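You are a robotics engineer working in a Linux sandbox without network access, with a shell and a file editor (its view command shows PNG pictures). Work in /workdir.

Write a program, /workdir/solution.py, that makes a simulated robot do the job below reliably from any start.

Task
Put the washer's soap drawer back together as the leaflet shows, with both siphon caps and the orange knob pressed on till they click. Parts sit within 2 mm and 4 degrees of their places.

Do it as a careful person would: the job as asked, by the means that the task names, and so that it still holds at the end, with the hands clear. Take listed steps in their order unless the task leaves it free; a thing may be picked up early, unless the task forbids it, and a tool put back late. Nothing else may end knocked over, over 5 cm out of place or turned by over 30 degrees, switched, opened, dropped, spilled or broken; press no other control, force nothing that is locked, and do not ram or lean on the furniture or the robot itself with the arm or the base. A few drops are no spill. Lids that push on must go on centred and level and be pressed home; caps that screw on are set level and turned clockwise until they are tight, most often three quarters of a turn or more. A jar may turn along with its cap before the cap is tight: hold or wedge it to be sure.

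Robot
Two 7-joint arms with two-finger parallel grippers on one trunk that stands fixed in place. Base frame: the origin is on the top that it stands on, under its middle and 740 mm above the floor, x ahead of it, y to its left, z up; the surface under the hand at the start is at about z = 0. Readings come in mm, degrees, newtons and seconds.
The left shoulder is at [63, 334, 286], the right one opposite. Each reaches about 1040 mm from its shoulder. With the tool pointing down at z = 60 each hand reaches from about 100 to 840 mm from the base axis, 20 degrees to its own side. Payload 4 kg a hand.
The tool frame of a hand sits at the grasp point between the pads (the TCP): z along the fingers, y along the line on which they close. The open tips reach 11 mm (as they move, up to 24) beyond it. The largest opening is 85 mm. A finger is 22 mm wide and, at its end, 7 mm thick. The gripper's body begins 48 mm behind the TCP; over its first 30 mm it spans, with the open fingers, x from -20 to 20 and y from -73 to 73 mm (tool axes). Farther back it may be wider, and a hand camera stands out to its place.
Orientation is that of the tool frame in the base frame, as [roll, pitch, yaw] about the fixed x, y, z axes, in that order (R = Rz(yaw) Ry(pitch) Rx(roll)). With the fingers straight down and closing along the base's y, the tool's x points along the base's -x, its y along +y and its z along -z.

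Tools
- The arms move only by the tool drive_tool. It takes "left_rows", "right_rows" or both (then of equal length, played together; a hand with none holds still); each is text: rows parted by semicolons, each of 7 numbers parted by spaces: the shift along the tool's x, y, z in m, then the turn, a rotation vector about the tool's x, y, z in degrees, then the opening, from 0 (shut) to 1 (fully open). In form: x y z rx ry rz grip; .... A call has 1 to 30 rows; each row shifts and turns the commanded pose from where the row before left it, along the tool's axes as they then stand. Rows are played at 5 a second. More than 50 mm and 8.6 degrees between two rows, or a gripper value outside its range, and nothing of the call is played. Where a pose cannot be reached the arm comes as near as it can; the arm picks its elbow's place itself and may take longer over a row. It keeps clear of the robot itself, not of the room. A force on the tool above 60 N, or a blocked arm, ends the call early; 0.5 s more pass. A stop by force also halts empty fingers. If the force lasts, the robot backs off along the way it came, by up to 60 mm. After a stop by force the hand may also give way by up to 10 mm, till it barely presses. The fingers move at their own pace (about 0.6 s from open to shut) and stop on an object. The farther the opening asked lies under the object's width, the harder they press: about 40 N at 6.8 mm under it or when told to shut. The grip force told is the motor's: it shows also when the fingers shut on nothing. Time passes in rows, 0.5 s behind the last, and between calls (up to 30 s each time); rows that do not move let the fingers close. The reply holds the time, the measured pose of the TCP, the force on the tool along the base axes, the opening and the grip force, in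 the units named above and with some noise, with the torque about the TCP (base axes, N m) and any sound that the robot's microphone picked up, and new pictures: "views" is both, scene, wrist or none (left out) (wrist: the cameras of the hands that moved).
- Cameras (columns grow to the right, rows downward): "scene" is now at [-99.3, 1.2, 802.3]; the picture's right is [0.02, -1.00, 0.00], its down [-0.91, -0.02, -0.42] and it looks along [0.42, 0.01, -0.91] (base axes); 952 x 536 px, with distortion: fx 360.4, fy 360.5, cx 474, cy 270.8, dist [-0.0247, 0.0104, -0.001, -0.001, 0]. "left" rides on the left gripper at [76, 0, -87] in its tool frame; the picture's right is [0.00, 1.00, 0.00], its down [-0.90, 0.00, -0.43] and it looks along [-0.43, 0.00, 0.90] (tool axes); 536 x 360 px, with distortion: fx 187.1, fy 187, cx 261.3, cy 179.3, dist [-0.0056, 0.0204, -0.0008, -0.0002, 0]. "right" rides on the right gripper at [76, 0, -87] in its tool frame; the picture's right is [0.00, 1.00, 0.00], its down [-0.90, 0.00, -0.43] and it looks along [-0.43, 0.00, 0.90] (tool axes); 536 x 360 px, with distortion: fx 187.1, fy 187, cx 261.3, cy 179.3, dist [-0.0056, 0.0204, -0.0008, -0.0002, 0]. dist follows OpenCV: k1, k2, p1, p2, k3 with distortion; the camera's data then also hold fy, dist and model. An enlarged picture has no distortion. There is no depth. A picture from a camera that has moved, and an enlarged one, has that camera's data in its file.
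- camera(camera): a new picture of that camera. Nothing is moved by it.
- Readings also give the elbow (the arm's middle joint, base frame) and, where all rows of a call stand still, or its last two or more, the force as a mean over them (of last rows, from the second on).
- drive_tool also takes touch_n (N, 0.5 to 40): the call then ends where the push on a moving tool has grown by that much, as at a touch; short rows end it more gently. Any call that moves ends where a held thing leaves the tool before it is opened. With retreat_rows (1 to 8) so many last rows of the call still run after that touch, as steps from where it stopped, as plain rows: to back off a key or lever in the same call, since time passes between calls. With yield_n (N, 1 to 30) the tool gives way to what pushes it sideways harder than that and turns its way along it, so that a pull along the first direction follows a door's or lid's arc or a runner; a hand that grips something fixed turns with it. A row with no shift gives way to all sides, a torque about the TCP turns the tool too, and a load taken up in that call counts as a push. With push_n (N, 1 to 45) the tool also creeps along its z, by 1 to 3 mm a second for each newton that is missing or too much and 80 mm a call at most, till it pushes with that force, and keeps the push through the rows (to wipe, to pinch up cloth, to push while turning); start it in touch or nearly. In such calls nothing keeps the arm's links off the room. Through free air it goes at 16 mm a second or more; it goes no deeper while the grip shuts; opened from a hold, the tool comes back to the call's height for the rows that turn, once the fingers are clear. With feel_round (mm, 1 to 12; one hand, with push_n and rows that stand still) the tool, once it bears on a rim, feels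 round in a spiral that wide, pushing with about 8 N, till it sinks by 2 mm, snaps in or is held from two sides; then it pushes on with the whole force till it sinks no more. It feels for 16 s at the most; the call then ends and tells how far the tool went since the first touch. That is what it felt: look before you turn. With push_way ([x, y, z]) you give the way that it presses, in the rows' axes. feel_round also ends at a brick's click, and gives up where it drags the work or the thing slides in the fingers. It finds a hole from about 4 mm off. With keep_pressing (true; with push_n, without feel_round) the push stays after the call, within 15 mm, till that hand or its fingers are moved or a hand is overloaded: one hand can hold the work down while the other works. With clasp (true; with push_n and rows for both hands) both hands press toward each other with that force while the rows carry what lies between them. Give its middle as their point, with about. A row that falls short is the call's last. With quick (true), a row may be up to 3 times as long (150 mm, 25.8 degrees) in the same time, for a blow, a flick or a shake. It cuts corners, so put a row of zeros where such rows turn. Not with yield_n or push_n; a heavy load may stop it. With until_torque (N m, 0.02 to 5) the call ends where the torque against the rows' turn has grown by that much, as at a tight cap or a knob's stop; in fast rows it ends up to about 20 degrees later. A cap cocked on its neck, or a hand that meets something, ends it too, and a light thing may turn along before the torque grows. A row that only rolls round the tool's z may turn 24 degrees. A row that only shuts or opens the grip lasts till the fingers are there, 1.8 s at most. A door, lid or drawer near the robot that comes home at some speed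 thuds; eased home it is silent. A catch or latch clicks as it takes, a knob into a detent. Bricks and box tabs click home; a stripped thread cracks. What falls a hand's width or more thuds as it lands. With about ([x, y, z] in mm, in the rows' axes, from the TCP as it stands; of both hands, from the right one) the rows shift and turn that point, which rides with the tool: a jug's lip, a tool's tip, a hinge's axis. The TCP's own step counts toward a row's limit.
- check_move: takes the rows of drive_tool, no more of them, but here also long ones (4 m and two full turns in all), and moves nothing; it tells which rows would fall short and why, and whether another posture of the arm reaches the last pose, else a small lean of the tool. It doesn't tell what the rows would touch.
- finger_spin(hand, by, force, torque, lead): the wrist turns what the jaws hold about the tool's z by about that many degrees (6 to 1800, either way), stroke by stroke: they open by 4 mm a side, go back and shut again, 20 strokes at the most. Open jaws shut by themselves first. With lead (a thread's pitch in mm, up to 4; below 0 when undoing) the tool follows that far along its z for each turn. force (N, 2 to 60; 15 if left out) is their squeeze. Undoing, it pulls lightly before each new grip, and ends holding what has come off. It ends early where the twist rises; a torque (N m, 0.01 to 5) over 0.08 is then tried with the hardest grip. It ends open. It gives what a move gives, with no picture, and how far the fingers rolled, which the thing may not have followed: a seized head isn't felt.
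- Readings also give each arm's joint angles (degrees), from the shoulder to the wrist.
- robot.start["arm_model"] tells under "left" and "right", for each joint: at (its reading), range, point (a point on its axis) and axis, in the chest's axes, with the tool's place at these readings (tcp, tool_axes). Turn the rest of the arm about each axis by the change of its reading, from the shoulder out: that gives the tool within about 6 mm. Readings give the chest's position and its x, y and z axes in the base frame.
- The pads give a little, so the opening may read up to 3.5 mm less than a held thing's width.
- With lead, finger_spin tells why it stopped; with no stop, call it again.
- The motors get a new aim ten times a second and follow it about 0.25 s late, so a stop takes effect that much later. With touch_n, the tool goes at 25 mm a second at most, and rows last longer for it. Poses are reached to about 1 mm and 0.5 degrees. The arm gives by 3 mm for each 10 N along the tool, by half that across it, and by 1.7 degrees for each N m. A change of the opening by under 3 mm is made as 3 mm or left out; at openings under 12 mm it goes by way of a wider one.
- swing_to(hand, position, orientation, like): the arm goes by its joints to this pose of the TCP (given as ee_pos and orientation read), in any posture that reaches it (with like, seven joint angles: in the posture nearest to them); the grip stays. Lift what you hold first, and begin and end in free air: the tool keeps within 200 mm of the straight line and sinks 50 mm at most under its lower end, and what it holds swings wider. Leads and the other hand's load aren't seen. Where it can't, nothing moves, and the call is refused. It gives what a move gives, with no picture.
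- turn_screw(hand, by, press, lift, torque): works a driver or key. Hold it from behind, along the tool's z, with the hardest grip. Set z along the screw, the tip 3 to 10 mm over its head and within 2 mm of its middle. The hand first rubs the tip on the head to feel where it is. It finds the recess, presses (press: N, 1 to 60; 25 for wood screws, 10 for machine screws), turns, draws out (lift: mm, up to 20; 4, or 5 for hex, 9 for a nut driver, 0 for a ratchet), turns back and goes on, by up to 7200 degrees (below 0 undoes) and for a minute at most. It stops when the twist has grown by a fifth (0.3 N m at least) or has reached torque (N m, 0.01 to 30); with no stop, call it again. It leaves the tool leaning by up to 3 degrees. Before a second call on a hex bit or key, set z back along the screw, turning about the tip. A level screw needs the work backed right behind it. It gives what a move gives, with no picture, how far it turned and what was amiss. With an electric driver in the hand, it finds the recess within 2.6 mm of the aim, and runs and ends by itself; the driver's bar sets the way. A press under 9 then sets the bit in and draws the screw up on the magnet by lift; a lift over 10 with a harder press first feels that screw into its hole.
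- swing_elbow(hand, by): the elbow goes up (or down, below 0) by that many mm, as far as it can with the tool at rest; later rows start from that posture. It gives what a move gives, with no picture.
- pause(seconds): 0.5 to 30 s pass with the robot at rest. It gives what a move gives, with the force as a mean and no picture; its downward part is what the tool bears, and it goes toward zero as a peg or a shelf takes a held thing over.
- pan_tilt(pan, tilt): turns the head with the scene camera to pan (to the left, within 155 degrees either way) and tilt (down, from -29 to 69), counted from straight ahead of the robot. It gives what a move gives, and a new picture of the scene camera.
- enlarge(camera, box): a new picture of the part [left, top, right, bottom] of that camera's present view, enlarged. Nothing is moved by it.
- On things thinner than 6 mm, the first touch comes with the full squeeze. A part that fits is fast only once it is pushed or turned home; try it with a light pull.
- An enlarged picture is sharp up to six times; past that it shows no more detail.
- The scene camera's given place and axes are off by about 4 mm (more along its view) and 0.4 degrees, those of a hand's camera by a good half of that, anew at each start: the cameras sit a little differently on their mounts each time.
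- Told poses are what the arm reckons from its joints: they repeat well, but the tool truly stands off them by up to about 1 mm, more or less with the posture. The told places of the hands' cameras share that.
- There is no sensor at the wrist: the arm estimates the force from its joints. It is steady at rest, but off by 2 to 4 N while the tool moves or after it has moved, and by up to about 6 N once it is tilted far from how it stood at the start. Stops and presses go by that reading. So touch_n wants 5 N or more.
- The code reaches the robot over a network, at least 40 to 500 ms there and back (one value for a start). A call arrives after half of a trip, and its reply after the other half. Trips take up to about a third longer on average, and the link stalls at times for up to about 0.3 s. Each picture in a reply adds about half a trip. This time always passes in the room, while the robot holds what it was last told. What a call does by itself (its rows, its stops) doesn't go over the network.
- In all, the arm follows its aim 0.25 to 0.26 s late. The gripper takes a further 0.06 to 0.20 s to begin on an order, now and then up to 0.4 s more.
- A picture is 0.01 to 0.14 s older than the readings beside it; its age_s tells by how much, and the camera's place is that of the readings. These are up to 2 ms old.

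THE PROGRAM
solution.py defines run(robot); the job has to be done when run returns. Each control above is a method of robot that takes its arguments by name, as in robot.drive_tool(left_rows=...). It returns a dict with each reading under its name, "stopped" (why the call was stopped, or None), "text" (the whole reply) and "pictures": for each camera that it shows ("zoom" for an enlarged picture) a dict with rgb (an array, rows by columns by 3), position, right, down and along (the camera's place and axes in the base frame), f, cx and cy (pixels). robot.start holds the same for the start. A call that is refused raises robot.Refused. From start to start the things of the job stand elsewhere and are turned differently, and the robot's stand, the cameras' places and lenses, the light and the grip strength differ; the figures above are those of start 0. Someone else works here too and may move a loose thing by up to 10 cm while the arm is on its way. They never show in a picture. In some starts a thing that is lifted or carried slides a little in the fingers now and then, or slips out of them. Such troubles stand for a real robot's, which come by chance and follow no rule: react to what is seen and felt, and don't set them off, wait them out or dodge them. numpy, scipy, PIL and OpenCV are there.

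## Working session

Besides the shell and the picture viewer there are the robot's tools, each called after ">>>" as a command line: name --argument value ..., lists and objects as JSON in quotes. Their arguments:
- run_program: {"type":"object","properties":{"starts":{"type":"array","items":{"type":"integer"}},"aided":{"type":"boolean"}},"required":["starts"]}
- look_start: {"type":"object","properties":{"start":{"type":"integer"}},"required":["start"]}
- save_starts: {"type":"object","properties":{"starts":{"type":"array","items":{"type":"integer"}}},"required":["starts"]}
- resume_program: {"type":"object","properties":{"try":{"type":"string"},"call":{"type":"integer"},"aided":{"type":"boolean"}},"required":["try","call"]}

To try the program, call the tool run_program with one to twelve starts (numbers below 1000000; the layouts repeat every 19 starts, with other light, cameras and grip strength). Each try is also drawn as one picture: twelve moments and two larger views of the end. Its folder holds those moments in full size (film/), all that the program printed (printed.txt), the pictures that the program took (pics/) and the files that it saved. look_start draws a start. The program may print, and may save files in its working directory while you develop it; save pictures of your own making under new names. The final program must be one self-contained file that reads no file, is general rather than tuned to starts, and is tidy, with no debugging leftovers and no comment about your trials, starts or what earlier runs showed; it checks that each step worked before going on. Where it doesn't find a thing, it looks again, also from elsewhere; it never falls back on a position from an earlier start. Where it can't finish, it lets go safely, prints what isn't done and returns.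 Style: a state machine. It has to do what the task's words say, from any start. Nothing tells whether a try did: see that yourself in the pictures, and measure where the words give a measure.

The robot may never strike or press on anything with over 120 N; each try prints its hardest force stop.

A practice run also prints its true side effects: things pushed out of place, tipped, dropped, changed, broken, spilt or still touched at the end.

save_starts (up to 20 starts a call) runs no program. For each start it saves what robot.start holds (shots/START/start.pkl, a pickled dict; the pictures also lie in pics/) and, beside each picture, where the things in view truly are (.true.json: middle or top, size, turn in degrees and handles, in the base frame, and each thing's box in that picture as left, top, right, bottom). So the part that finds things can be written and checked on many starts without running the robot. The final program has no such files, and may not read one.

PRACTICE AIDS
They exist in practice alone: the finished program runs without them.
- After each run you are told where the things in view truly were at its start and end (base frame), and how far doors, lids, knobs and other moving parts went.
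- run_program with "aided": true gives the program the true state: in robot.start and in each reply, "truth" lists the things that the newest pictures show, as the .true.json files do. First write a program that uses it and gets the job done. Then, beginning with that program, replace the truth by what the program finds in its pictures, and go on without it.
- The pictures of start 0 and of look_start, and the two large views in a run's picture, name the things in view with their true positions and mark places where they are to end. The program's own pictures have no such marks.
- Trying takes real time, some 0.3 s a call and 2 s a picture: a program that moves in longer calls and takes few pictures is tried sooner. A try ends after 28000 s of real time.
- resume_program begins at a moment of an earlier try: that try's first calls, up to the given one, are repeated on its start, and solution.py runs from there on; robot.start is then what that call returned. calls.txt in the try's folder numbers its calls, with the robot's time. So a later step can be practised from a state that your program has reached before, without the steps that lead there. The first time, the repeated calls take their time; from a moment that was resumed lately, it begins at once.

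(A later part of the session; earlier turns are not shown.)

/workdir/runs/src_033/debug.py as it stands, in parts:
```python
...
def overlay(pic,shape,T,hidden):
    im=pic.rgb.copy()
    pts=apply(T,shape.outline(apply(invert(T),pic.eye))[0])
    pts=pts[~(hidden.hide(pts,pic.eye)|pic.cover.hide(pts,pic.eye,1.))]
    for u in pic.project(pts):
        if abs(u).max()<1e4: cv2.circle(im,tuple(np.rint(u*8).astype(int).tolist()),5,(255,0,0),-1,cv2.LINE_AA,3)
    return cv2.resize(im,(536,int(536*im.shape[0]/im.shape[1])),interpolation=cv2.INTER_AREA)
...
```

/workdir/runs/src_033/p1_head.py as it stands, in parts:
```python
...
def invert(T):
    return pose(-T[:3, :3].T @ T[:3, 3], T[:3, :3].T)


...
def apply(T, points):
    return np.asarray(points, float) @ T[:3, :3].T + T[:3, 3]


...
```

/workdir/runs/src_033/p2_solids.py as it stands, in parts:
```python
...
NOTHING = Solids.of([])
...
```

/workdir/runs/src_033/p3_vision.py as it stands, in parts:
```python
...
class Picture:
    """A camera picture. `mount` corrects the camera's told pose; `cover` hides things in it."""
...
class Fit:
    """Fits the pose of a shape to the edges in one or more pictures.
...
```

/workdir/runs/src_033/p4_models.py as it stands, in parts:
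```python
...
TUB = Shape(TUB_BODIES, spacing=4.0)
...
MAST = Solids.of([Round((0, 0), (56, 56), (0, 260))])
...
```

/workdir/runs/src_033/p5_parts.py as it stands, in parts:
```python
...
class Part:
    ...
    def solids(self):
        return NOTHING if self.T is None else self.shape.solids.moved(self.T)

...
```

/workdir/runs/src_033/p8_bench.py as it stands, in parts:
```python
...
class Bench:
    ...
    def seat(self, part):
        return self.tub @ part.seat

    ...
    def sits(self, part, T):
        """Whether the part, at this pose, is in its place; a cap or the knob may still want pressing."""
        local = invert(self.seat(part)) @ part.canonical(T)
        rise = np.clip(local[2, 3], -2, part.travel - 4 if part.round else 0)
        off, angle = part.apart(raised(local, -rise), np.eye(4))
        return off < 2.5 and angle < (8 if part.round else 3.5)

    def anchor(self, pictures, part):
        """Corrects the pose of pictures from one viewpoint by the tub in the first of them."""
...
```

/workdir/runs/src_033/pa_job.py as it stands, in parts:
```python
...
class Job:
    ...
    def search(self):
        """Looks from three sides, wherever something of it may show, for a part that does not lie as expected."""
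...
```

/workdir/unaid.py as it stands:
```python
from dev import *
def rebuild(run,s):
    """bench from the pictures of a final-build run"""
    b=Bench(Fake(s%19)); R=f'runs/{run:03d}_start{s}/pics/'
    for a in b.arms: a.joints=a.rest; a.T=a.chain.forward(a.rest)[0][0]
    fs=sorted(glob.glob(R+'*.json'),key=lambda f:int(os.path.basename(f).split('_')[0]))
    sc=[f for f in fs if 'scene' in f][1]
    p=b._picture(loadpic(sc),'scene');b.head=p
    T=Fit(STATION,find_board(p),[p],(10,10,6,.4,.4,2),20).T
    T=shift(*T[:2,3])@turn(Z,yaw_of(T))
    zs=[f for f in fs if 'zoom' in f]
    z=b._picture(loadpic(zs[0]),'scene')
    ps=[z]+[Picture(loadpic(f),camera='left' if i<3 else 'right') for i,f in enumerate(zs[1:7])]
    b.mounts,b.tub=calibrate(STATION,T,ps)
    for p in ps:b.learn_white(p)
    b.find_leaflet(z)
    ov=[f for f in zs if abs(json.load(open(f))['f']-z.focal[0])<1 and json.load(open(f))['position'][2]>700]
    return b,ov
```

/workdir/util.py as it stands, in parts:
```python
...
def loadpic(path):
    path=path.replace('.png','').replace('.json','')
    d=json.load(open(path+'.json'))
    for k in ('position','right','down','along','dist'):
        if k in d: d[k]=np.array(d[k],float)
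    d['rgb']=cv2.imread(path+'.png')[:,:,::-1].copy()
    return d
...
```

```bash
cd /workdir && cat dev.py; cat src/debug.py; cat build.sh; cat mkresume.py; ls runs/033_start1000/pics | grep zoom.json | tr '\n' ' ' | sed 's/_zoom.json//g'
```

```text
import os
os.environ["OMP_NUM_THREADS"]="1";os.environ["OPENBLAS_NUM_THREADS"]="1"
import glob,time
from util import loadstart,loadpic,save,mosaic,lab,P,pickle,json
for f in sorted(glob.glob('/workdir/src/p[0-9a-z]_*.py')):
    exec(compile(open(f).read(),f,'exec'),globals())
np.set_printoptions(precision=2,suppress=True,linewidth=200)
def overlay(pic,items,k=2,hidden=NOTHING,crop=None):
    im=cv2.resize(pic.rgb,None,fx=k,fy=k,interpolation=cv2.INTER_CUBIC)
    for shape,T in items:
        pts=apply(T,shape.outline(apply(invert(T),pic.eye))[0])
        pts=pts[~(hidden.hide(pts,pic.eye)|pic.cover.hide(pts,pic.eye,1.))]
        for u in pic.project(pts):
            if abs(u).max()<1e4: cv2.circle(im,tuple(np.rint(((u+.5)*k-.5)*8).astype(int).tolist()),6,(255,0,0),-1,cv2.LINE_AA,3)
    return im
def vec(T): return np.r_[T[:3,3],spin_vector(T[:3,:3])]
def R2(run,s,n): return pickle.load(open(f'/workdir/runs/{run:03d}_start{s}/{n}.pkl','rb'))
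def prof(p,T,a,b,w=(0,0,0),thr=4):
    a=np.array(a,float);b=np.array(b,float);n=int(np.linalg.norm(b-a)/0.05)
    Xs=np.linspace(a,b,n);v=0
    for k in np.linspace(-1,1,7):
        uv=p.project(apply(T,Xs+k*np.array(w)));v=v+np.stack([ndimage.map_coordinates(p.rgb[...,c].astype(float),[uv[:,1],uv[:,0]],order=3) for c in range(3)],1)/7
    px=np.linalg.norm(uv[-1]-uv[0])/n
    g=ndimage.gaussian_filter1d(v,0.4/px,axis=0,order=1)/px;m=np.linalg.norm(g,axis=1)/1.73
    k=int(np.argmax(abs(b-a)))
    return ' '.join('%.1f(%+d)'%(Xs[i][k],m[i]*np.sign(g[i].sum())) for i in range(1,n-1) if m[i]>thr and m[i]>=m[i-1] and m[i]>m[i+1])
def truth(s,name):
    return [t for t in json.load(open(f'/workdir/shots/{s}/pics/000_scene.true.json'))['things'] if t['name']==name][0]
NAMES={'yellow siphon cap':'yellow siphon cap','blue siphon cap':'blue siphon cap','orange knob':'orange release knob','long divider':'long grey divider','green gate':'green liquid gate','short divider':'short white divider','softener cover':'blue softener cover','drawer front':'white drawer front'}
class Fake:
    Refused=KeyError
    def __init__(s,n): s.start=loadstart(n)
def bench7(s):
    b=Bench(Fake(s))
    for a in b.arms: a.joints=a.rest; a.T=a.chain.forward(a.rest)[0][0]
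    p=b._picture(R2(7,s,'s'),'scene')
    T=Fit(STATION,find_board(p),[p],(10,10,6,.4,.4,2),20).T
    T=shift(*T[:2,3])@turn(Z,yaw_of(T))
    z=b._picture(R2(7,s,'s_all'),'scene')
    ps=[z]+[Picture(R2(7,s,f'{n}{i}'),camera=n) for n in('left','right') for i in range(3)]
    b.mounts,b.tub=calibrate(STATION,T,ps)
    b.learn_white(z);b.find_leaflet(z)
    return b,z
def undump(f):
    d=pickle.load(open(glob.glob(f)[0],'rb'));ps=[]
    for x in d['pictures']:
        p=Picture.__new__(Picture);p.__dict__.update(x);p.cover=Solids(*x['cover']);ps.append(p)
    d['pictures']=ps;d['hidden']=Solids(*d['hidden']);return d
def D(run,s,n): return undump(f'/workdir/runs/{run:03d}_start{s}/d{n:04d}*.pkl')
def S(run,s,n,tag='*'):
    d=pickle.load(open(sorted(glob.glob(f'/workdir/runs/{run:03d}_start{s}/s{n:04d}_{tag}.pkl'))[0],'rb'))
    r=Fake(s%19);r.start.update(d['model']);j=Job(r);b=j.bench
    b.tub,b.leaflet,b.mounts,b.white=d['tub'],d['leaflet'],d['mounts'],d['white']
    for p,x in zip(b.parts,d['parts']): p.__dict__.update(x)
    for a,x in zip(b.arms,d['arms']):
        a.__dict__.update(x);a.load=None if x['load'] is None else b.parts[x['load']]
    j.part=None if d['part'] is None else b.parts[d['part']];j.arm=None if d['arm'] is None else b.arms[d['arm']];j.target=d['target']
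    g=d['grip'];j.grip=None if g is None else j.part.grips[g] if isinstance(g,int) else Grip(*g)
    j.extra=d.get('extra');return j,b


# ======================= DEV ONLY =======================
import time, pickle, traceback, sys
np.set_printoptions(precision=2,suppress=True,linewidth=200)
_log=open('log.txt','w');_all=open('all.txt','w');_now=[0.0,0];_t0=time.time()
def log(*a):
    _log.write('%6.1f #%d '%(_now[0],_now[1])+' '.join(str(x) for x in a)+'\n');_log.flush()
def vec(T): return np.r_[T[:3,3],spin_vector(T[:3,:3])]
def overlay(pic,shape,T,hidden):
    im=pic.rgb.copy()
    pts=apply(T,shape.outline(apply(invert(T),pic.eye))[0])
    pts=pts[~(hidden.hide(pts,pic.eye)|pic.cover.hide(pts,pic.eye,1.))]
    for u in pic.project(pts):
        if abs(u).max()<1e4: cv2.circle(im,tuple(np.rint(u*8).astype(int).tolist()),5,(255,0,0),-1,cv2.LINE_AA,3)
    return cv2.resize(im,(536,int(536*im.shape[0]/im.shape[1])),interpolation=cv2.INTER_AREA)
def dump(tag,fit,extra=None):
    name='d%04d_%s'%(_now[1],tag.replace(' ','_'))
    ims=[overlay(p,fit.shape,shift(*np.c_[p.T[:3,:2],unit(apply(fit.T,fit.shape.middle)-p.eye)]@fit.change[6+3*i:9+3*i])@fit.T,fit.hidden_by) for i,p in enumerate(fit.pictures)]
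    M=np.zeros((358,536*len(ims),3),np.uint8)
    for i,im in enumerate(ims): M[:im.shape[0],536*i:536*i+536]=im[:358]
    cv2.imwrite(name+'.jpg',M[:,:,::-1],[1,92])
    ps=[dict(p.__dict__,cover=(p.cover.planes,p.cover.corners)) for p in fit.pictures]
    pickle.dump(dict(pictures=ps,T=fit.T,first=fit.first,frame=fit.frame,spread=fit.spread,hidden=(fit.hidden_by.planes,fit.hidden_by.corners),extra=extra),open(name+'.pkl','wb'))
class Spy:
    def __init__(s,r): s.r=r;s.start=r.start;s.Refused=r.Refused;s.truth={}
    def __getattr__(s,n):
        f=getattr(s.r,n)
        def g(**k):
            try: r=f(**k)
            except s.r.Refused as e:
                log('   REFUSED',n,e,k);raise
            _now[0]=r.get('time_s',_now[0]);_now[1]+=1
            if 'left_ee_pos' in r and n!='enlarge': _all.write('#%d %.1f %s %s\n'%(_now[1],_now[0],n,{a:b for a,b in k.items() if a not in('position','orientation')} if n!='drive_tool' else list(k))+''.join('    %s %s %s q %s F %s w %s\n'%(h[0],r[h+'_ee_pos'],r[h+'_orientation'],r[h+'_joint angles'],r[h+'_force'],r[h+'_width']) for h in('left','right')));_all.flush()
            extra=[l for l in r['text'].split('\n') if any(w in l.lower() for w in ('leant','sound','heard','click','thud','short of','fell short'))]
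            if r.get('stopped') or extra or 'push_n' in k:
                h='left' if 'left_rows' in k or k.get('hand')=='left' else 'right'
                log('   >',n,h,{a:b for a,b in k.items() if 'rows' not in a and a not in('position','orientation','like','hand')},str(r.get('stopped'))[:70],extra,'p',r[h+'_ee_pos'],'F',r[h+'_force'],'w',r[h+'_width'])
            t=r.get('truth')
            if t:
                for x in (t['things'] if isinstance(t,dict) else t): s.truth[x['name']]=x
            return r
        return g
_fits=[]
_Fit=Fit.__init__
def _f(s,*a,**k):
    _Fit(s,*a,**k);_fits.append(s);del _fits[:-16]
Fit.__init__=_f
def wrap(cls,name,after):
    f=getattr(cls,name)
    def g(s,*a,**k):
        r=None
        try:
            r=f(s,*a,**k);return r
        finally: after(s,r,*a,**k)
    g.__name__=name
    setattr(cls,name,g)
def _measure(b,fit,part,guesses,pictures):
    if fit:
        log('   measure',part.name,'sup %.2f'%fit.support,[round(f.evidence) for f in _fits[-len(part.look_alikes(fit.T)):]],'mid',apply(fit.T,part.shape.middle),'rot',vec(fit.T)[3:],'drift',fit.change[6:].round(1));dump('measure '+part.name,fit,guesses)
wrap(Bench,'measure',_measure)
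wrap(Bench,'anchor',lambda b,r,ps,part:log('   anchor',ps[0].camera,'sup %.2f n %d'%(_fits[-1].support,_fits[-1].count),_fits[-1].change[:6]))
def _load(j,r,ps,d):
    f=([x for x in _fits if x.T is j.part.T]+[max(_fits[-14:],key=lambda f:f.evidence)])[0]
    if f.shape is j.part.shape:
        log('   load sup %.2f n %d'%(f.support,f.count),'chg',f.change[:6],'drift',f.change[6:].round(1),'vs grip',vec(j.arm.held@j.grip.T),'w',j.arm.opening,'SLID' if r else '');dump('load '+j.part.name,f)
wrap(Job,'fit_load',_load)
def _last(tag):
    def h(j,r,*a):
        f=_fits[-1]
        log('   '+tag,'sup %.2f n %d'%(f.support,f.count),'chg',f.change[:6],r if tag=='check' else '')
        if f.support<.7: dump(tag,f)
    return h
wrap(Job,'refit',_last('pre'));wrap(Job,'shows_in_place',_last('check'))
_pp=plan_pick
def plan_pick(b,p):
    t=time.process_time();k=_pp(b,p)
    if k: log('   pick',k.arm.name,'cost %.1f'%k.cost,'grip',vec(k.grip.T),k.grip.width,k.grip.placing,'skew',vec(k.grip.skew)[3:].round(),'open %.0f'%k.opening,'slant %.0f'%angle_between((p.T@k.grip.T)[:3,2],-Z),'cpu %.0f'%(time.process_time()-t))
    return k
_hunt=hunt
def hunt(part,clues,spot,seeds):
    g=_hunt(part,clues,spot,seeds);t=_J[0].bench.robot.truth.get(NAMES[part.name],{})
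    log('   hunt spot',spot.round(),'truth',t.get('centre'),t.get('tilt'));snap(_J[0],'hunt',dict(spot=spot,seeds=seeds,truth=t));return g
_J=[None]
wrap(Job,'survey',lambda j,r:log('   tub',vec(j.bench.tub),{k:vec(v) for k,v in j.bench.mounts.items()}))
NAMES={'yellow siphon cap':'yellow siphon cap','blue siphon cap':'blue siphon cap','orange knob':'orange release knob','long divider':'long grey divider','green gate':'green liquid gate','short divider':'short white divider','softener cover':'blue softener cover','drawer front':'white drawer front'}
def _at(j,r):
    out={}
    for p in j.bench.parts:
        t=j.bench.robot.truth.get(NAMES[p.name],{}).get('centre')
        if not p.placed and (p is j.part or p.T is None or t and np.linalg.norm(p.middle()-t)>9): out[p.name[:6]]=(None if p.T is None else p.middle().round().astype(int).tolist(),t)
    log('   at',out)
wrap(Job,'locate',_at)
def _off(j,r):
    if j.arm and j.arm.load: log('   off',vec(invert(j.target)@j.arm.T@j.arm.held),'yaw %.0f'%yaw_of(j.target))
wrap(Job,'align',_off);wrap(Job,'insert',_off);wrap(Job,'press',_off)
def snap(j,tag,extra=None):
    b=j.bench;ix=lambda p:None if p is None else b.parts.index(p)
    g=j.grip
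    pickle.dump(dict(extra=extra,model={k:b.robot.start[k] for k in('arm_model','chest position')},tub=b.tub,leaflet=b.leaflet,mounts=b.mounts,white=b.white,part=ix(j.part),
        parts=[dict(T=p.T,guesses=p.guesses,placed=p.placed,tumbled=p.tumbled,lost_at=p.lost_at) for p in b.parts],
        arms=[dict(T=a.T,joints=a.joints,opening=a.opening,asked=a.asked,camera=a.camera,held=a.held,load=ix(a.load)) for a in b.arms],
        arm=None if j.arm is None else b.arms.index(j.arm),target=j.target,
        grip=g and (j.part.grips.index(g) if j.part and g in j.part.grips else (g.T,g.width,g.cost,g.placing))),open('s%04d_%s.pkl'%(_now[1],tag),'wb'))
def _state(name):
    f=getattr(Job,name)
    def g(s):
        log(name.upper(),s.part.name if s.part else '');snap(s,name)
        try: return f(s)
        except Setback as e:
            log('!! SETBACK',e);snap(s,'x');raise
    setattr(Job,name,g)
for _n in 'survey locate inspect search choose take hand_over carry align insert back_out reach_over press release check doubt_caps set_down recover give_up review'.split():
    if hasattr(Job,_n): _state(_n)
_cfg={}
#CFG
def run(robot):
    try:
        job=_J[0]=Job(Spy(robot))
        if 'setup' in _cfg: _cfg['setup'](job)
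        job.run()
    except Exception:
        log(traceback.format_exc());print(traceback.format_exc()[-600:])
    log('END real %.0f cpu %.0f'%(time.time()-_t0,time.process_time()),'mem',__import__('resource').getrusage(0).ru_maxrss//1000)
#!/bin/bash
# usage: build.sh final | dev [cfgfile]
cd /workdir
cat src/p[0-9a-z]_*.py > solution.py
if [ "$1" != final ]; then cat src/debug.py >> solution.py; [ -n "$2" ] && cat $2 >> solution.py; fi
python3 -m py_compile solution.py && wc solution.py
"""mkresume.py RUN START CALL TAG -> cfg_resume.py that restores the job's state from a snapshot"""
import sys,pickle,base64,zlib,numpy as np
run,s,n,tag=int(sys.argv[1]),int(sys.argv[2]),int(sys.argv[3]),sys.argv[4]
d=pickle.load(open(f'runs/{run:03d}_start{s}/s{n:04d}_{tag}.pkl','rb'))
st=pickle.load(open(f'shots/{s if s>=400 or s==209 else s%19}/start.pkl','rb'))
for p in st['pictures'].values(): p['rgb']=np.zeros_like(p['rgb'])
blob=base64.b64encode(zlib.compress(pickle.dumps((d,st)))).decode()
open('cfg_resume.py','w').write(f'''
import base64,zlib
_d,_st=pickle.loads(zlib.decompress(base64.b64decode({blob!r})))
_spy=Spy.__init__
def _init(s,r):
    _spy(s,r);s.start=_st
Spy.__init__=_init
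def _setup(j):
    b=j.bench;d=_d
    b.tub,b.leaflet,b.mounts,b.white=d['tub'],d['leaflet'],d['mounts'],d['white']
    for p,x in zip(b.parts,d['parts']): p.__dict__.update(x)
    for a,x in zip(b.arms,d['arms']):
        a.__dict__.update(x);a.load=None if x['load'] is None else b.parts[x['load']]
    j.part=b.parts[d['part']];j.arm=b.arms[d['arm']];j.target=d['target']
    g=d['grip'];j.grip=None if g is None else j.part.grips[g] if isinstance(g,int) else Grip(*g)
    b.turn_head();j.survey=getattr(j,{tag!r})
_cfg['setup']=_setup
''')
008 012 014 016 020 023 025 028 029 031 033 034 038 039 042 043 044 045 049 054 057 062 064 073 077 078 081 084 085 088 103 104 105 106 107 108 113 114 115 116 117 118 136 137 138 139 140 141 146 147 150 153 155 156 157 158 161 163 165 169 171 180 181 185 186 188 200 201 202 203 204 205 210 212 213 214 215 216 229 230 231 232 233 234 238 239 243 246 256 257 258 259 260 261 263 264 267 270 273 275 284 285 287 291 293 294 295 296 299 303 306 309 311 318 320 323 324 326 341 342 343 344 345 346 351 352 353 354 355 356 367 368 369 370 371 372 376 377 380 381 386 387 390 392 404 405 406 410 411 412 423 424 425 429 430 432 436 439 441 454 455 456 457 458 459 462 463 464 465 466 467 474 475 476 477 478 479 482 483 486 490 493 495 511 512 513 514 515 516 523 524 525 526 527 528 536 537 538 539 540 541 550 551 552 553 554 557 562 566 567 570 572 574 577 579 593 594 595 596 597 598 602 603 604 605 606 607 616 617 618 619 620 621 629 630 632 633 634 637 642 646 647 649 653 658 659 660 661 662 663 664 666 667 669 672 674 675 676 677 680 684 686 690 692 703 704 705 706 707 708 715 716 717 718 719 720 728 729 730 731 732 733 736 737 740 743 746 747 748 749 752 754 757 762 764 775 776 777 784 785 786 792 793 794 797 801 803 
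```

```bash
cd /workdir && cat src/p5_parts.py && cat src/p4_models.py
```

```text
# ----------------------------------------------------- parts and their grips

def tip_reach(opening):
    """How far the fingertips stand beyond the TCP at this opening."""
    return float(np.sqrt(57.5 ** 2 - (opening / 2 - 5.5) ** 2) - 33.2)


class Grip:
    """A way to hold a part: `T` is the tool's pose in the part's frame.

    A `placing` grip leaves the part free to go into its place. With a `skew`, the
    fingers come round the part askew, `span` apart, and turn it as they shut.
    """

    def __init__(self, T, width, cost, placing, skew=np.eye(4), span=None):
        self.T, self.width, self.cost, self.placing = T, width, cost, placing
        self.skew, self.entry, self.span = skew, T @ skew, span or width

    def opening(self, slack):
        return float(np.clip(self.width + slack, 13, 85))

    def fits(self, opening):
        return max(self.width - 4, 0.8) < opening < self.span + 3


LEANS = (0, -15, 15, -30, 30)


def pinch(tips, inward, closing, width, cost=0.0, placing=False, leans=LEANS):
    """The grips whose fingertips reach `tips`, leaning about the closing line, with the camera on either side."""
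    grips = []
    for lean, side in itertools.product(leans, SIDES):
        z = spin(closing * lean) @ inward
        y = closing * side
        place = np.array(tips) - inward * 11 * abs(np.sin(np.radians(lean))) - z * tip_reach(width)
        grips.append(Grip(pose(place, np.stack([np.cross(y, z), y, z], 1)), width, cost + abs(lean) / 20, placing))
    return grips


def thimble_grips(shape, depths, levels):
    """From the top and the foot, `depths` deep; from the side, with the pads at `levels`; and by both ends."""
    width, height = 2 * shape.high[0], shape.high[2]
    grips = []
    for angle, (rank, depth) in itertools.product(range(0, 180, 30), enumerate(depths)):
        closing, leans = spin(Z * angle) @ Y, (0,) if angle else LEANS
        grips += pinch((0, 0, height - depth), -Z, closing, width, rank / 2, True, leans)
        grips += pinch((0, 0, depth), Z, closing, width, 1 + rank / 2, False, leans)
    for roll in (0, -12, 12, -25, 25):
        R, cost = spin(Z * roll), abs(roll) / 20
        for (rank, level), beyond in itertools.product(enumerate(levels), (7.5, 4)):
            grips += pinch(R @ (beyond, 0, level), R @ X, R @ Y, width, cost + rank + (7.5 - beyond) / 2)
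        for aside in (0, -5, 5):
            grips += pinch(R @ (5, aside, height / 2), R @ X, Z, height, cost + 4 + abs(aside) / 4, leans=(0,))
    return grips


def flat_grips(normal, tips, closing, width, cost):
    """Across a plate that lies on either face; `tips` is mirrored in its middle plane."""
    return [g for s in SIDES
            for g in pinch(tips + (s - 1) * (tips @ normal) * normal, -s * normal, closing, width, cost)]


def rim_grips(normal, half, height, width, places):
    """On both ends and the foot of a plate that has tumbled; `half` is half its length."""
    along = np.abs(np.cross(normal, Z))
    grips = []
    for depth, cost in ((16, 2), (9, 3)):
        grips += [g for at in places for g in pinch(along * at + Z * depth, Z, normal, width, cost + abs(at) / 30)]
        grips += [g for s in SIDES for z in (11, height / 2, height - 11)
                  for g in pinch(along * s * (half - depth) + Z * z, -s * along, normal, width, cost)]
    return grips


def long_grips():
    grips = [g for x in (0, -12, -24, -50, 55) for z in (24, 34, 42)
             for g in pinch((x, 0, z), -Z, Y, 4, abs(x) / 30 + (z - 24) / 15, True, LEANS[:3])]
    grips += flat_grips(Y, np.array([SLOT_X, 2.3, 22]), X, 11, 1.0)
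    grips += [g for x in (-80, -48, -20, 5, 52, 80) for y in (-6.0, -3.0, -1.5)
              for g in flat_grips(Y, np.array([x, y, 25.5]), Z, 51, 3 + y / 3 + abs(x) / 60)]
    return grips + rim_grips(Y, 106, 51, 4, (0, -24, 55))


def cross_grips(height):
    """For the gate and the short divider, which are `height` high at their middle."""
    grips = [g for y in (0, -14, 14, -28, 28) for depth in (29, 17, 10)
             for g in pinch((0, y, (51 if y else height) - depth), -Z, X, 4, abs(y) / 12 + (29 - depth) / 15, True)]
    for x in (-7.0, -1.5):
        grips += [g for z in (14, 37) for g in flat_grips(X, np.array([x, 0, z]), Y, 78, 2 + x / 4 + z / 14)]
        grips += flat_grips(X, np.array([x, 0, height / 2]), Z, height, 4 + x / 4)
    return grips + rim_grips(X, 39, 51, 4, (0, -25, 25))


def cover_grips():
    grips = [g for x, z in ((20, 10.5), (20, 16), (10, 13), (34, 13))
             for g in pinch((x, 0, z), -Z, Y, 14, abs(x - 20) / 10 + (z - 10.5) / 4, True)]
    grips += [g for s in SIDES for g in pinch((-24, 35.7 * s, 12), Z, Y, 12.5, 1)]
    grips += [g for s in SIDES for x in (-20, 55) for g in pinch((x, 29 * s, 4.5), -s * Y, Z, 9, 2)]
    return grips + pinch((52, 0, 4.5), -X, Z, 9, 2) + pinch((-56, 0, 4.5), X, Z, 9, 3)


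def front_grips():
    grips = [g for y in (0, -25, 25) for z in (55.5, 60)
             for g in pinch((0, y, z), -Z, X, 14, abs(y) / 25 + (z - 55.5) / 5, True)]
    grips += [g for y in (0, -25, 25, -55, 55, -82, 82)
              for g in flat_grips(X, np.array([-5.0, y, 36]), Z, 72, 1 + (y / 50) ** 2)]
    grips += pinch((-9, 0, 44), X, Z, 12, 1.5)
    return grips + rim_grips(X, 95, 72, 14, (0, -25, 25))


class Part:
    """A loose part: its look, its place in the tub's frame and what is known of it.

    `entry` is the height of its foot where it first meets its guides, `travel` its way from there,
    and `rests` are the ways it lies when it has toppled. It is `snapped` once it has clicked on,
    and `tumbled` once it has fallen; `tried` lists the tool poses at which it was gripped, and
    `searched` the spots at which it has been looked for since the last grip.
    """

    def __init__(self, name, colour, shape, seat, entry, grips, rests):
        self.name, self.colour, self.shape, self.grips = name, colour, shape, grips
        self.seat, self.travel = shift(*seat), entry - seat[2]
        self.rests = [np.eye(4)] + rests
        self.round = bool(shape.rounds)
        self.size = shape.high - shape.low
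        self.area = np.prod(np.sort(self.size)[1:])
        self.T = self.lost_at = None
        self.guesses, self.tried, self.searched = [], [], []
        self.placed = self.snapped = self.tumbled = False

    def lose(self, T):
        self.T, self.lost_at, self.tumbled = None, T, True

    def solids(self):
        return NOTHING if self.T is None else self.shape.solids.moved(self.T)

    def middle(self):
        return apply(self.T, self.shape.middle)

    def corners(self):
        return apply(self.T, list(itertools.product(*zip(self.shape.low, self.shape.high))))

    def look_alikes(self, T):
        """This pose, and those turned end over end that could be taken for it."""
        standing = T[2, 2] > 0.8 and not self.tumbled
        axes = [X] if self.round else [Z] if standing else [X, Y, Z]
        if self.shape in (SHORT, GATE):
            axes = [] if standing else [X]
        return [T] + [T @ about(self.shape.middle, turn(axis, 180)) for axis in axes]

    def canonical(self, T):
        """The one among the same-looking poses that the grips are laid out for."""
        if self.round:
            return T @ turn(Z, np.degrees(np.arctan2(-T[2, 1], -T[2, 0])))
        if self.shape in (SHORT, GATE) and T[0, 0] < 0:
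            return T @ turn(Z, 180)
        return T

    def apart(self, A, B):
        """How far the part's middle moves, and by how much it turns, between two poses."""
        angle = angle_between(A[:3, 2], B[:3, 2]) if self.round else distance(A, B)[1]
        return float(np.linalg.norm(apply(A, self.shape.middle) - apply(B, self.shape.middle))), angle

    def distinct(self, poses):
        """The first few of these poses, leaving out those that are much like an earlier one."""
        kept = []
        for T in poses:
            if len(kept) < 6 and all(np.any(np.greater(self.apart(T, other), (6, 20))) for other in kept):
                kept.append(T)
        return kept


def rough_grips(part):
    """Endless variations on the grips of a part, for when none of them has room; None for one that is no use."""
    random = np.random.default_rng()
    pad = np.array([(x, 0, -z) for x in range(-12, 13, 4) for z in range(-1, 38, 3)])
    while True:
        grip = part.grips[random.integers(len(part.grips))]
        tip = Z * tip_reach(grip.width)
        aside, lean, roll, swivel, around = random.uniform(-1, 1, 5) * (4, 20, 30, 30, 180 * part.round)
        T = turn(Z, around) @ grip.T @ about(tip - 4 * Z, turn(Y, lean)) @ shift(aside)
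        skew = about(tip - 4 * Z, turn(X, roll) @ turn(Z, swivel))
        entry = T @ skew
        if angle_between(part.T[:3, :3] @ entry[:3, 2], -Z) > 55:
            continue
        points = apply(entry, pad + tip)
        flanks = [1e4 * part.shape.solids.blocked(points, apply(entry, 1e4 * s * Y), 0).max() for s in SIDES]
        fitting = grip.width - 1 < sum(flanks) < min(grip.width + 18, 80)
        yield Grip(T, grip.width, grip.cost + 3 + (abs(roll) + abs(swivel)) / 10, grip.placing,
                   skew @ shift(y=(flanks[1] - flanks[0]) / 2), sum(flanks)) if fitting else None


def leaflet_parts():
    """The parts in the order of the leaflet's steps."""
    on_x, on_y = [turn(Y, 90), turn(Y, -90)], [turn(X, 90), turn(X, -90)]
    cap_grips = thimble_grips(CAP, (26, 15, 11), (8, 13, 20, 30))
    knob_grips = thimble_grips(KNOB, (18, 13, 9), (-1, 11, 20))
    return [Part("yellow siphon cap", "yellow", CAP, (*YELLOW_POST, 17), 45, cap_grips, on_x[:1]),
            Part("blue siphon cap", "blue", CAP, (*BLUE_POST, 17), 45, cap_grips, on_x[:1]),
            Part("orange knob", "orange", KNOB, (*KNOB_POST, 49), 60, knob_grips, on_x[:1]),
            Part("long divider", "grey", LONG, (0, 0, TUB_FLOOR), TUB_RIM, long_grips(), on_y[:1]),
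            Part("green gate", "green", GATE, (SLOT_X, 42, TUB_FLOOR), TUB_RIM, cross_grips(65), on_x[:1]),
            Part("short divider", "white", SHORT, (SLOT_X, -42, TUB_FLOOR), TUB_RIM, cross_grips(51), on_x[:1]),
            Part("softener cover", "blue", COVER, (-40, -42, 58), TUB_RIM, cover_grips(), [turn(Y, 168)]),
            Part("drawer front", "white", FRONT, (-124.8, 0, TUB_FLOOR), TUB_RIM, front_grips(), on_x)]


# ------------------------------------------------- the drawer and its board
# The tub's frame lies on the table under the middle of the tub; x points to its
# rear, y to its left. A part's frame lies at the foot of its body and has the
# tub's axes when the part is in its place.

BOARD_TOP, TUB_FLOOR, TUB_RIM = 9.0, 12.0, 64.0
SLOT_X = 30.0
YELLOW_POST, BLUE_POST, KNOB_POST = (69, -42), (-12, -42), (74, 42)
SIDES = (-1, 1)


def ribs(across, middle, span, z0, z1):
    """The two ribs of a guide slot, with tapered tops."""
    bodies = []
    for side in SIDES:
        width = (middle + side * 2.4, middle + side * 5.5)
        xs, ys, taper = (width, span, (1, 0)) if across == "x" else (span, width, (0, 1))
        bodies += [Block(xs, ys, (z0, z1 - 3)), Block(xs, ys, (z1 - 3, z1), top=taper)]
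    return bodies


def post(centre, shoulder, top):
    return [Round(centre, (9.5, 9.5), (TUB_FLOOR, shoulder)),
            Round(centre, (5, 5), (shoulder, top - 1.5)),
            Round(centre, (5, 3.5), (top - 1.5, top))]


def plate(xs, ys):
    """A divider's plate, thinned along its lower edge."""
    return [Block(xs, ys, (0, 3), foot=(1.2, 1.2)), Block(xs, ys, (3, 51))]


def thimble(radius, height, chamfer, groove):
    """A cap or knob: open at its foot, with a groove and a chamfer at its top."""
    return Shape([Round((0, 0), (radius, radius), (0, height - chamfer)),
                  Round((0, 0), (radius, radius - chamfer), (height - chamfer, height))],
                 rings=[(groove, radius), (0, 7.6), (0, 5.4, 2.2)], spacing=1.2)


TUB_BODIES = ([Block((-110, 110), (-85, 85), (BOARD_TOP, TUB_FLOOR)),
               Block((-132, -110), (-76, 76), (BOARD_TOP, TUB_FLOOR)),
               Block((-114, -110), (-60, 60), (TUB_FLOOR, 55)),
               Block((-117, -114), (-70, 70), (TUB_FLOOR, 55)),
               Block((-117, -114), (-70, 70), (55, 58), top=(0.8, 2.5))]
              + [Block((-110, 110), (81.9 * s, 85 * s), (TUB_FLOOR, TUB_RIM)) for s in SIDES]
              + [Block((106.9 * s, 110 * s), (-81.9, 81.9), (TUB_FLOOR, TUB_RIM)) for s in SIDES]
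              + [b for s in SIDES for b in ribs("y", 0, (101 * s, 106.9 * s), TUB_FLOOR, 63)]
              + [b for s in SIDES for b in ribs("x", SLOT_X, (76 * s, 81.9 * s), TUB_FLOOR, 63)]
              + post(YELLOW_POST, 16, 45) + post(BLUE_POST, 16, 45) + post(KNOB_POST, 48, 60))
CLEATS = ([Block(xs, (-50, 50), (BOARD_TOP, 23)) for xs in ((-147, -133), (111, 125))]
          + [Block(xs, (86 * s, 100 * s), (BOARD_TOP, 23)) for xs in ((-85, -55), (75, 105)) for s in SIDES])
RACKS = ([Block((x - 8, x + 8), (175 + 2.7 * s, 175 + 14 * s), (BOARD_TOP, 21)) for x in (-85, 65) for s in SIDES]
         + [Block((x + 2.7 * s, x + 13.5 * s), (255, 315), (BOARD_TOP, 21)) for x in (-65, 35) for s in SIDES]
         + [Block((-105.5 + 7.5 * s, -105.5 + 17.5 * s), (y - 15, y + 15), (BOARD_TOP, 21))
            for y in (-275, -205) for s in SIDES])
BOARD_BODIES = [Block((-150, 130), (-360, 360), (0, 8)), Block((-145.7, 125.7), (-355.7, 355.7), (8, BOARD_TOP))]

TUB = Shape(TUB_BODIES, spacing=4.0)
STATION = Shape(TUB_BODIES + BOARD_BODIES + CLEATS + RACKS, spacing=6.0)
CAP = thimble(10.4, 38.8, 1.5, 31.2)
KNOB = thimble(12.4, 22, 2.0, 13.6)
LONG = Shape(plate((-106, 106), (-2, 2)) + ribs("x", SLOT_X, (-7, 7), 0, 51))
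SHORT = Shape(plate((-2, 2), (-39, 39)), spacing=2.0)
GATE = Shape(plate((-2, 2), (-39, 39)) + [Block((-2, 2), (-16, 16), (51, 65))], spacing=2.0)
COVER = Shape([Block((-10, 69), (-42, 42), (6, 9)), Block((-69, -58), (-42, 42), (6, 9)),
               Block((-10, 63), (-38.5, 38.5), (0, 6), foot=(1, 1)),
               Block((-66.5, -58), (-35, 35), (0, 6), foot=(1, 1)),
               Block((2, 42), (-7, 7), (9, 27), fillet=1.5)]
              + [Block((-58, -10), (29.5 * s, 42 * s), (6, 9)) for s in SIDES]
              + [Block((-58, -10), (29.5 * s, 38.5 * s), (0, 6), foot=(1, 1)) for s in SIDES], spacing=2.5)
FRONT = Shape([Block((-7, 7), (-95, 95), (0, 72), fillet=1.5), Block((-20.5, -7), (-50, 50), (38, 50), fillet=1.5)]
              + [Block((7, 13.6), (70.8 * s, 75 * s), (0, 50)) for s in SIDES]
              + [Block((10.6, 13.6), (64.7 * s, 70.8 * s), (0, 50)) for s in SIDES])

# Round the board: the table, the leaflet behind it, the clothes airer to its
# right, and (in the base frame) the mast and boom of the robot's head.
TABLE = Solids.of([Block((-420, 260), (-520, 520), (-40, 0))])
LEAFLET = Shape([Block((0, 5), (-210, 210), (0, 303))], spacing=10.0)
AIRER = Solids.of([Block((-700, 800), (-900, -530), (-740, 1200))])
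MAST = Solids.of([Round((0, 0), (56, 56), (0, 260))])
BOOM = Solids.of([Round((-50, 0), (75, 75), (260, 900))])
```

```bash
cd /workdir && cat > fa.py <<'EOF'
from unaid import *
import sys
def check(run,s,ns,pi,b=None):
    if b is None: b,_=rebuild(run,s)
    for i,p in enumerate(b.parts):
        p.placed=i<pi; p.T=b.seat(p) if i<=pi else None
    part=b.parts[pi]
    R=f'runs/{run:03d}_start{s}/pics/'
    pics=[]
    for cam,(a,c) in zip(('left','right','scene'),zip(ns[::2],ns[1::2])):
        vs=[Picture(loadpic(R+f'{n:03d}_zoom.json'),b.mounts[cam],MAST,cam) for n in (a,c)]
        screens = sum((p.solids() for p in b.parts if p.placed or p is part), NOTHING)
        f=Fit(TUB,b.tub,vs[:1],(1.5,1.5,1.5,.4,.4,.4),4,screens)
        print(' ',cam,'anchor %.2f n %d'%(f.support,f.count),f.change[:6],'eye',(apply(invert(b.tub),vs[0].eye)).round())
        pics+=b.anchor(vs,part)[-1:]
    ims=[]
    for sub in [pics]+[[p] for p in pics]:
        f=Fit(part.shape,part.T,sub,(1.5,1.5,2.5,1.5,1.5,1.5),5,b.screens(part),drift=.2)
        print('  ',[p.camera for p in sub],'sup %.2f n %d'%(f.support,f.count),f.change[:6],b.sits(part,f.T))
        if sub is pics: ims=[overlay(p,[(part.shape,f.T)],1,b.screens(part)) for p in pics]
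    return b,ims
if __name__=='__main__':
    b,i1=check(33,1000,range(536,542),5)
    b,i2=check(33,1000,range(616,622),5,b)
    b,i3=check(33,1000,range(728,734),5,b)
    ims=[cv2.resize(i,(536,360)) for i in i1+i2+i3]
    cv2.imwrite('fa.png',np.vstack([np.hstack(ims[k:k+3]) for k in range(0,len(ims)-2,3)])[:,:,::-1])
EOF
python3 fa.py
```

```text
  left anchor 0.78 n 793 [ 0.88 -0.44 -1.43 -0.01  0.14 -0.06] eye [-166.   81.  239.]
  right anchor 0.87 n 957 [-1.03 -0.42  0.06  0.19  0.07 -0.  ] eye [ 28.  39. 223.]
  scene anchor 0.54 n 966 [ 0.15  0.74  0.72  0.   -0.17  0.01] eye [-424.   54.  805.]
   ['left', 'right', 'scene'] sup 0.81 n 347 [ 0.   -0.6   1.42  0.04  0.36  0.  ] True
   ['left'] sup 0.85 n 105 [ 0.7   0.46  1.48 -0.41 -1.71 -0.4 ] True
   ['right'] sup 0.98 n 113 [-0.05  0.68  2.56 -0.37  0.45  0.09] False
   ['scene'] sup 0.72 n 126 [ 0.19 -0.62  1.29  0.28  0.4   0.06] True
  left anchor 0.80 n 791 [ 0.83 -0.57 -1.35 -0.01  0.11 -0.05] eye [-167.   80.  239.]
  right anchor 0.87 n 934 [-1.17 -0.78  0.2   0.14  0.05  0.02] eye [ 29.  43. 220.]
  scene anchor 0.59 n 938 [ 0.12  0.68  1.31 -0.04 -0.39  0.08] eye [-424.   54.  805.]
   ['left', 'right', 'scene'] sup 0.89 n 340 [0.08 0.03 1.18 0.04 0.43 0.01] True
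   ['left'] sup 0.83 n 104 [-0.62  0.03  1.95 -0.44 -0.31 -0.57] True
   ['right'] sup 0.98 n 111 [ 0.1   0.73  1.77 -0.8   0.42  0.01] True
   ['scene'] sup 0.68 n 125 [ 0.16 -0.29  0.93  0.09  0.48  0.05] True
  left anchor 0.69 n 863 [ 0.69  1.54  0.61  0.09 -0.32  0.1 ] eye [-40. 187. 220.]
  right anchor 0.76 n 879 [ 1.43 -0.23  0.44 -0.35 -0.02 -0.07] eye [ 62. -43. 256.]
  scene anchor 0.51 n 979 [-0.01  0.37  0.6  -0.16 -0.08 -0.12] eye [-424.   54.  805.]
   ['left', 'right', 'scene'] sup 0.57 n 264 [ 0.25  0.33 -0.56  0.23  0.52  0.05] True
   ['left'] sup 0.48 n 94 [ 0.39  0.18  0.14 -0.45  0.16 -0.26] True
   ['right'] sup 0.90 n 89 [ 0.61 -0.77  1.8   0.17  0.43  0.12] True
   ['scene'] sup 0.23 n 113 [ 1.12  3.    0.48 -0.79  0.24 -0.33] False
```

```bash
cd /workdir && cat > chk.py <<'EOF'
import glob,re,collections,numpy as np
np.set_printoptions(precision=2,suppress=True,linewidth=200)
D=collections.defaultdict(list)
for f in sorted(glob.glob('runs/0[23][0-9]_start*/log.txt')):
    st=None
    for l in open(f):
        m=re.match(r'\s*[\d.]+ #\d+ ([A-Z_]+) (.*)',l)
        if m: st=(m.group(1),m.group(2).strip())
        m=re.search(r'check sup ([\d.]+) n (\d+) chg \[(.*?)\] (\w+)',l)
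        if m and st and st[0]=='CHECK':
            D[st[1]].append((float(m.group(1)),int(m.group(2)),*map(float,m.group(3).split()),m.group(4)=='True',f))
for k,v in D.items():
    a=np.array([x[:8] for x in v]);ok=np.array([x[8] for x in v])
    print(k,len(v),'fails',(~ok).sum(),'median',np.median(a[ok],0),'sd',a[ok].std(0))
    for x in v:
        if not x[8]: print('     ',np.array(x[:8]),x[9])
EOF
python3 chk.py
```

```text
yellow siphon cap 36 fails 0 median [  0.75 619.5    0.08  -0.03   0.52  -0.15   0.02   0.04] sd [ 0.03 18.2   0.14  0.11  0.17  0.16  0.11  0.28]
blue siphon cap 34 fails 0 median [  0.76 650.5   -0.04  -0.03   0.64  -0.2    0.1    0.04] sd [ 0.02 28.29  0.12  0.07  0.27  0.12  0.11  0.22]
orange knob 36 fails 0 median [  0.88 649.     0.15   0.11   0.3   -0.17   0.03   0.13] sd [ 0.03 14.09  0.1   0.07  0.24  0.21  0.18  0.34]
long divider 30 fails 0 median [  0.94 688.     0.12   0.04   0.97   0.    -0.01   0.01] sd [ 0.02 34.27  0.31  0.24  0.1   0.16  0.05  0.05]
green gate 30 fails 0 median [  0.86 396.5    0.46  -0.28   1.08   0.03  -0.5   -0.08] sd [ 0.05 13.14  0.27  0.39  0.26  0.1   0.24  0.21]
short divider 30 fails 0 median [  0.92 326.     0.34  -0.23   1.06  -0.01   0.32  -0.11] sd [ 0.04 17.85  0.27  0.44  0.21  0.07  0.48  0.18]
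softener cover 30 fails 0 median [   0.9  1118.      0.4     0.2     0.13    0.01    0.04    0.04] sd [ 0.04 34.93  0.16  0.54  0.27  0.08  0.12  0.13]
drawer front 30 fails 0 median [  0.93 708.5    0.19  -0.12  -0.73  -0.08  -0.4   -0.06] sd [ 0.04 45.91  0.49  0.35  0.42  0.13  0.42  0.09]
```

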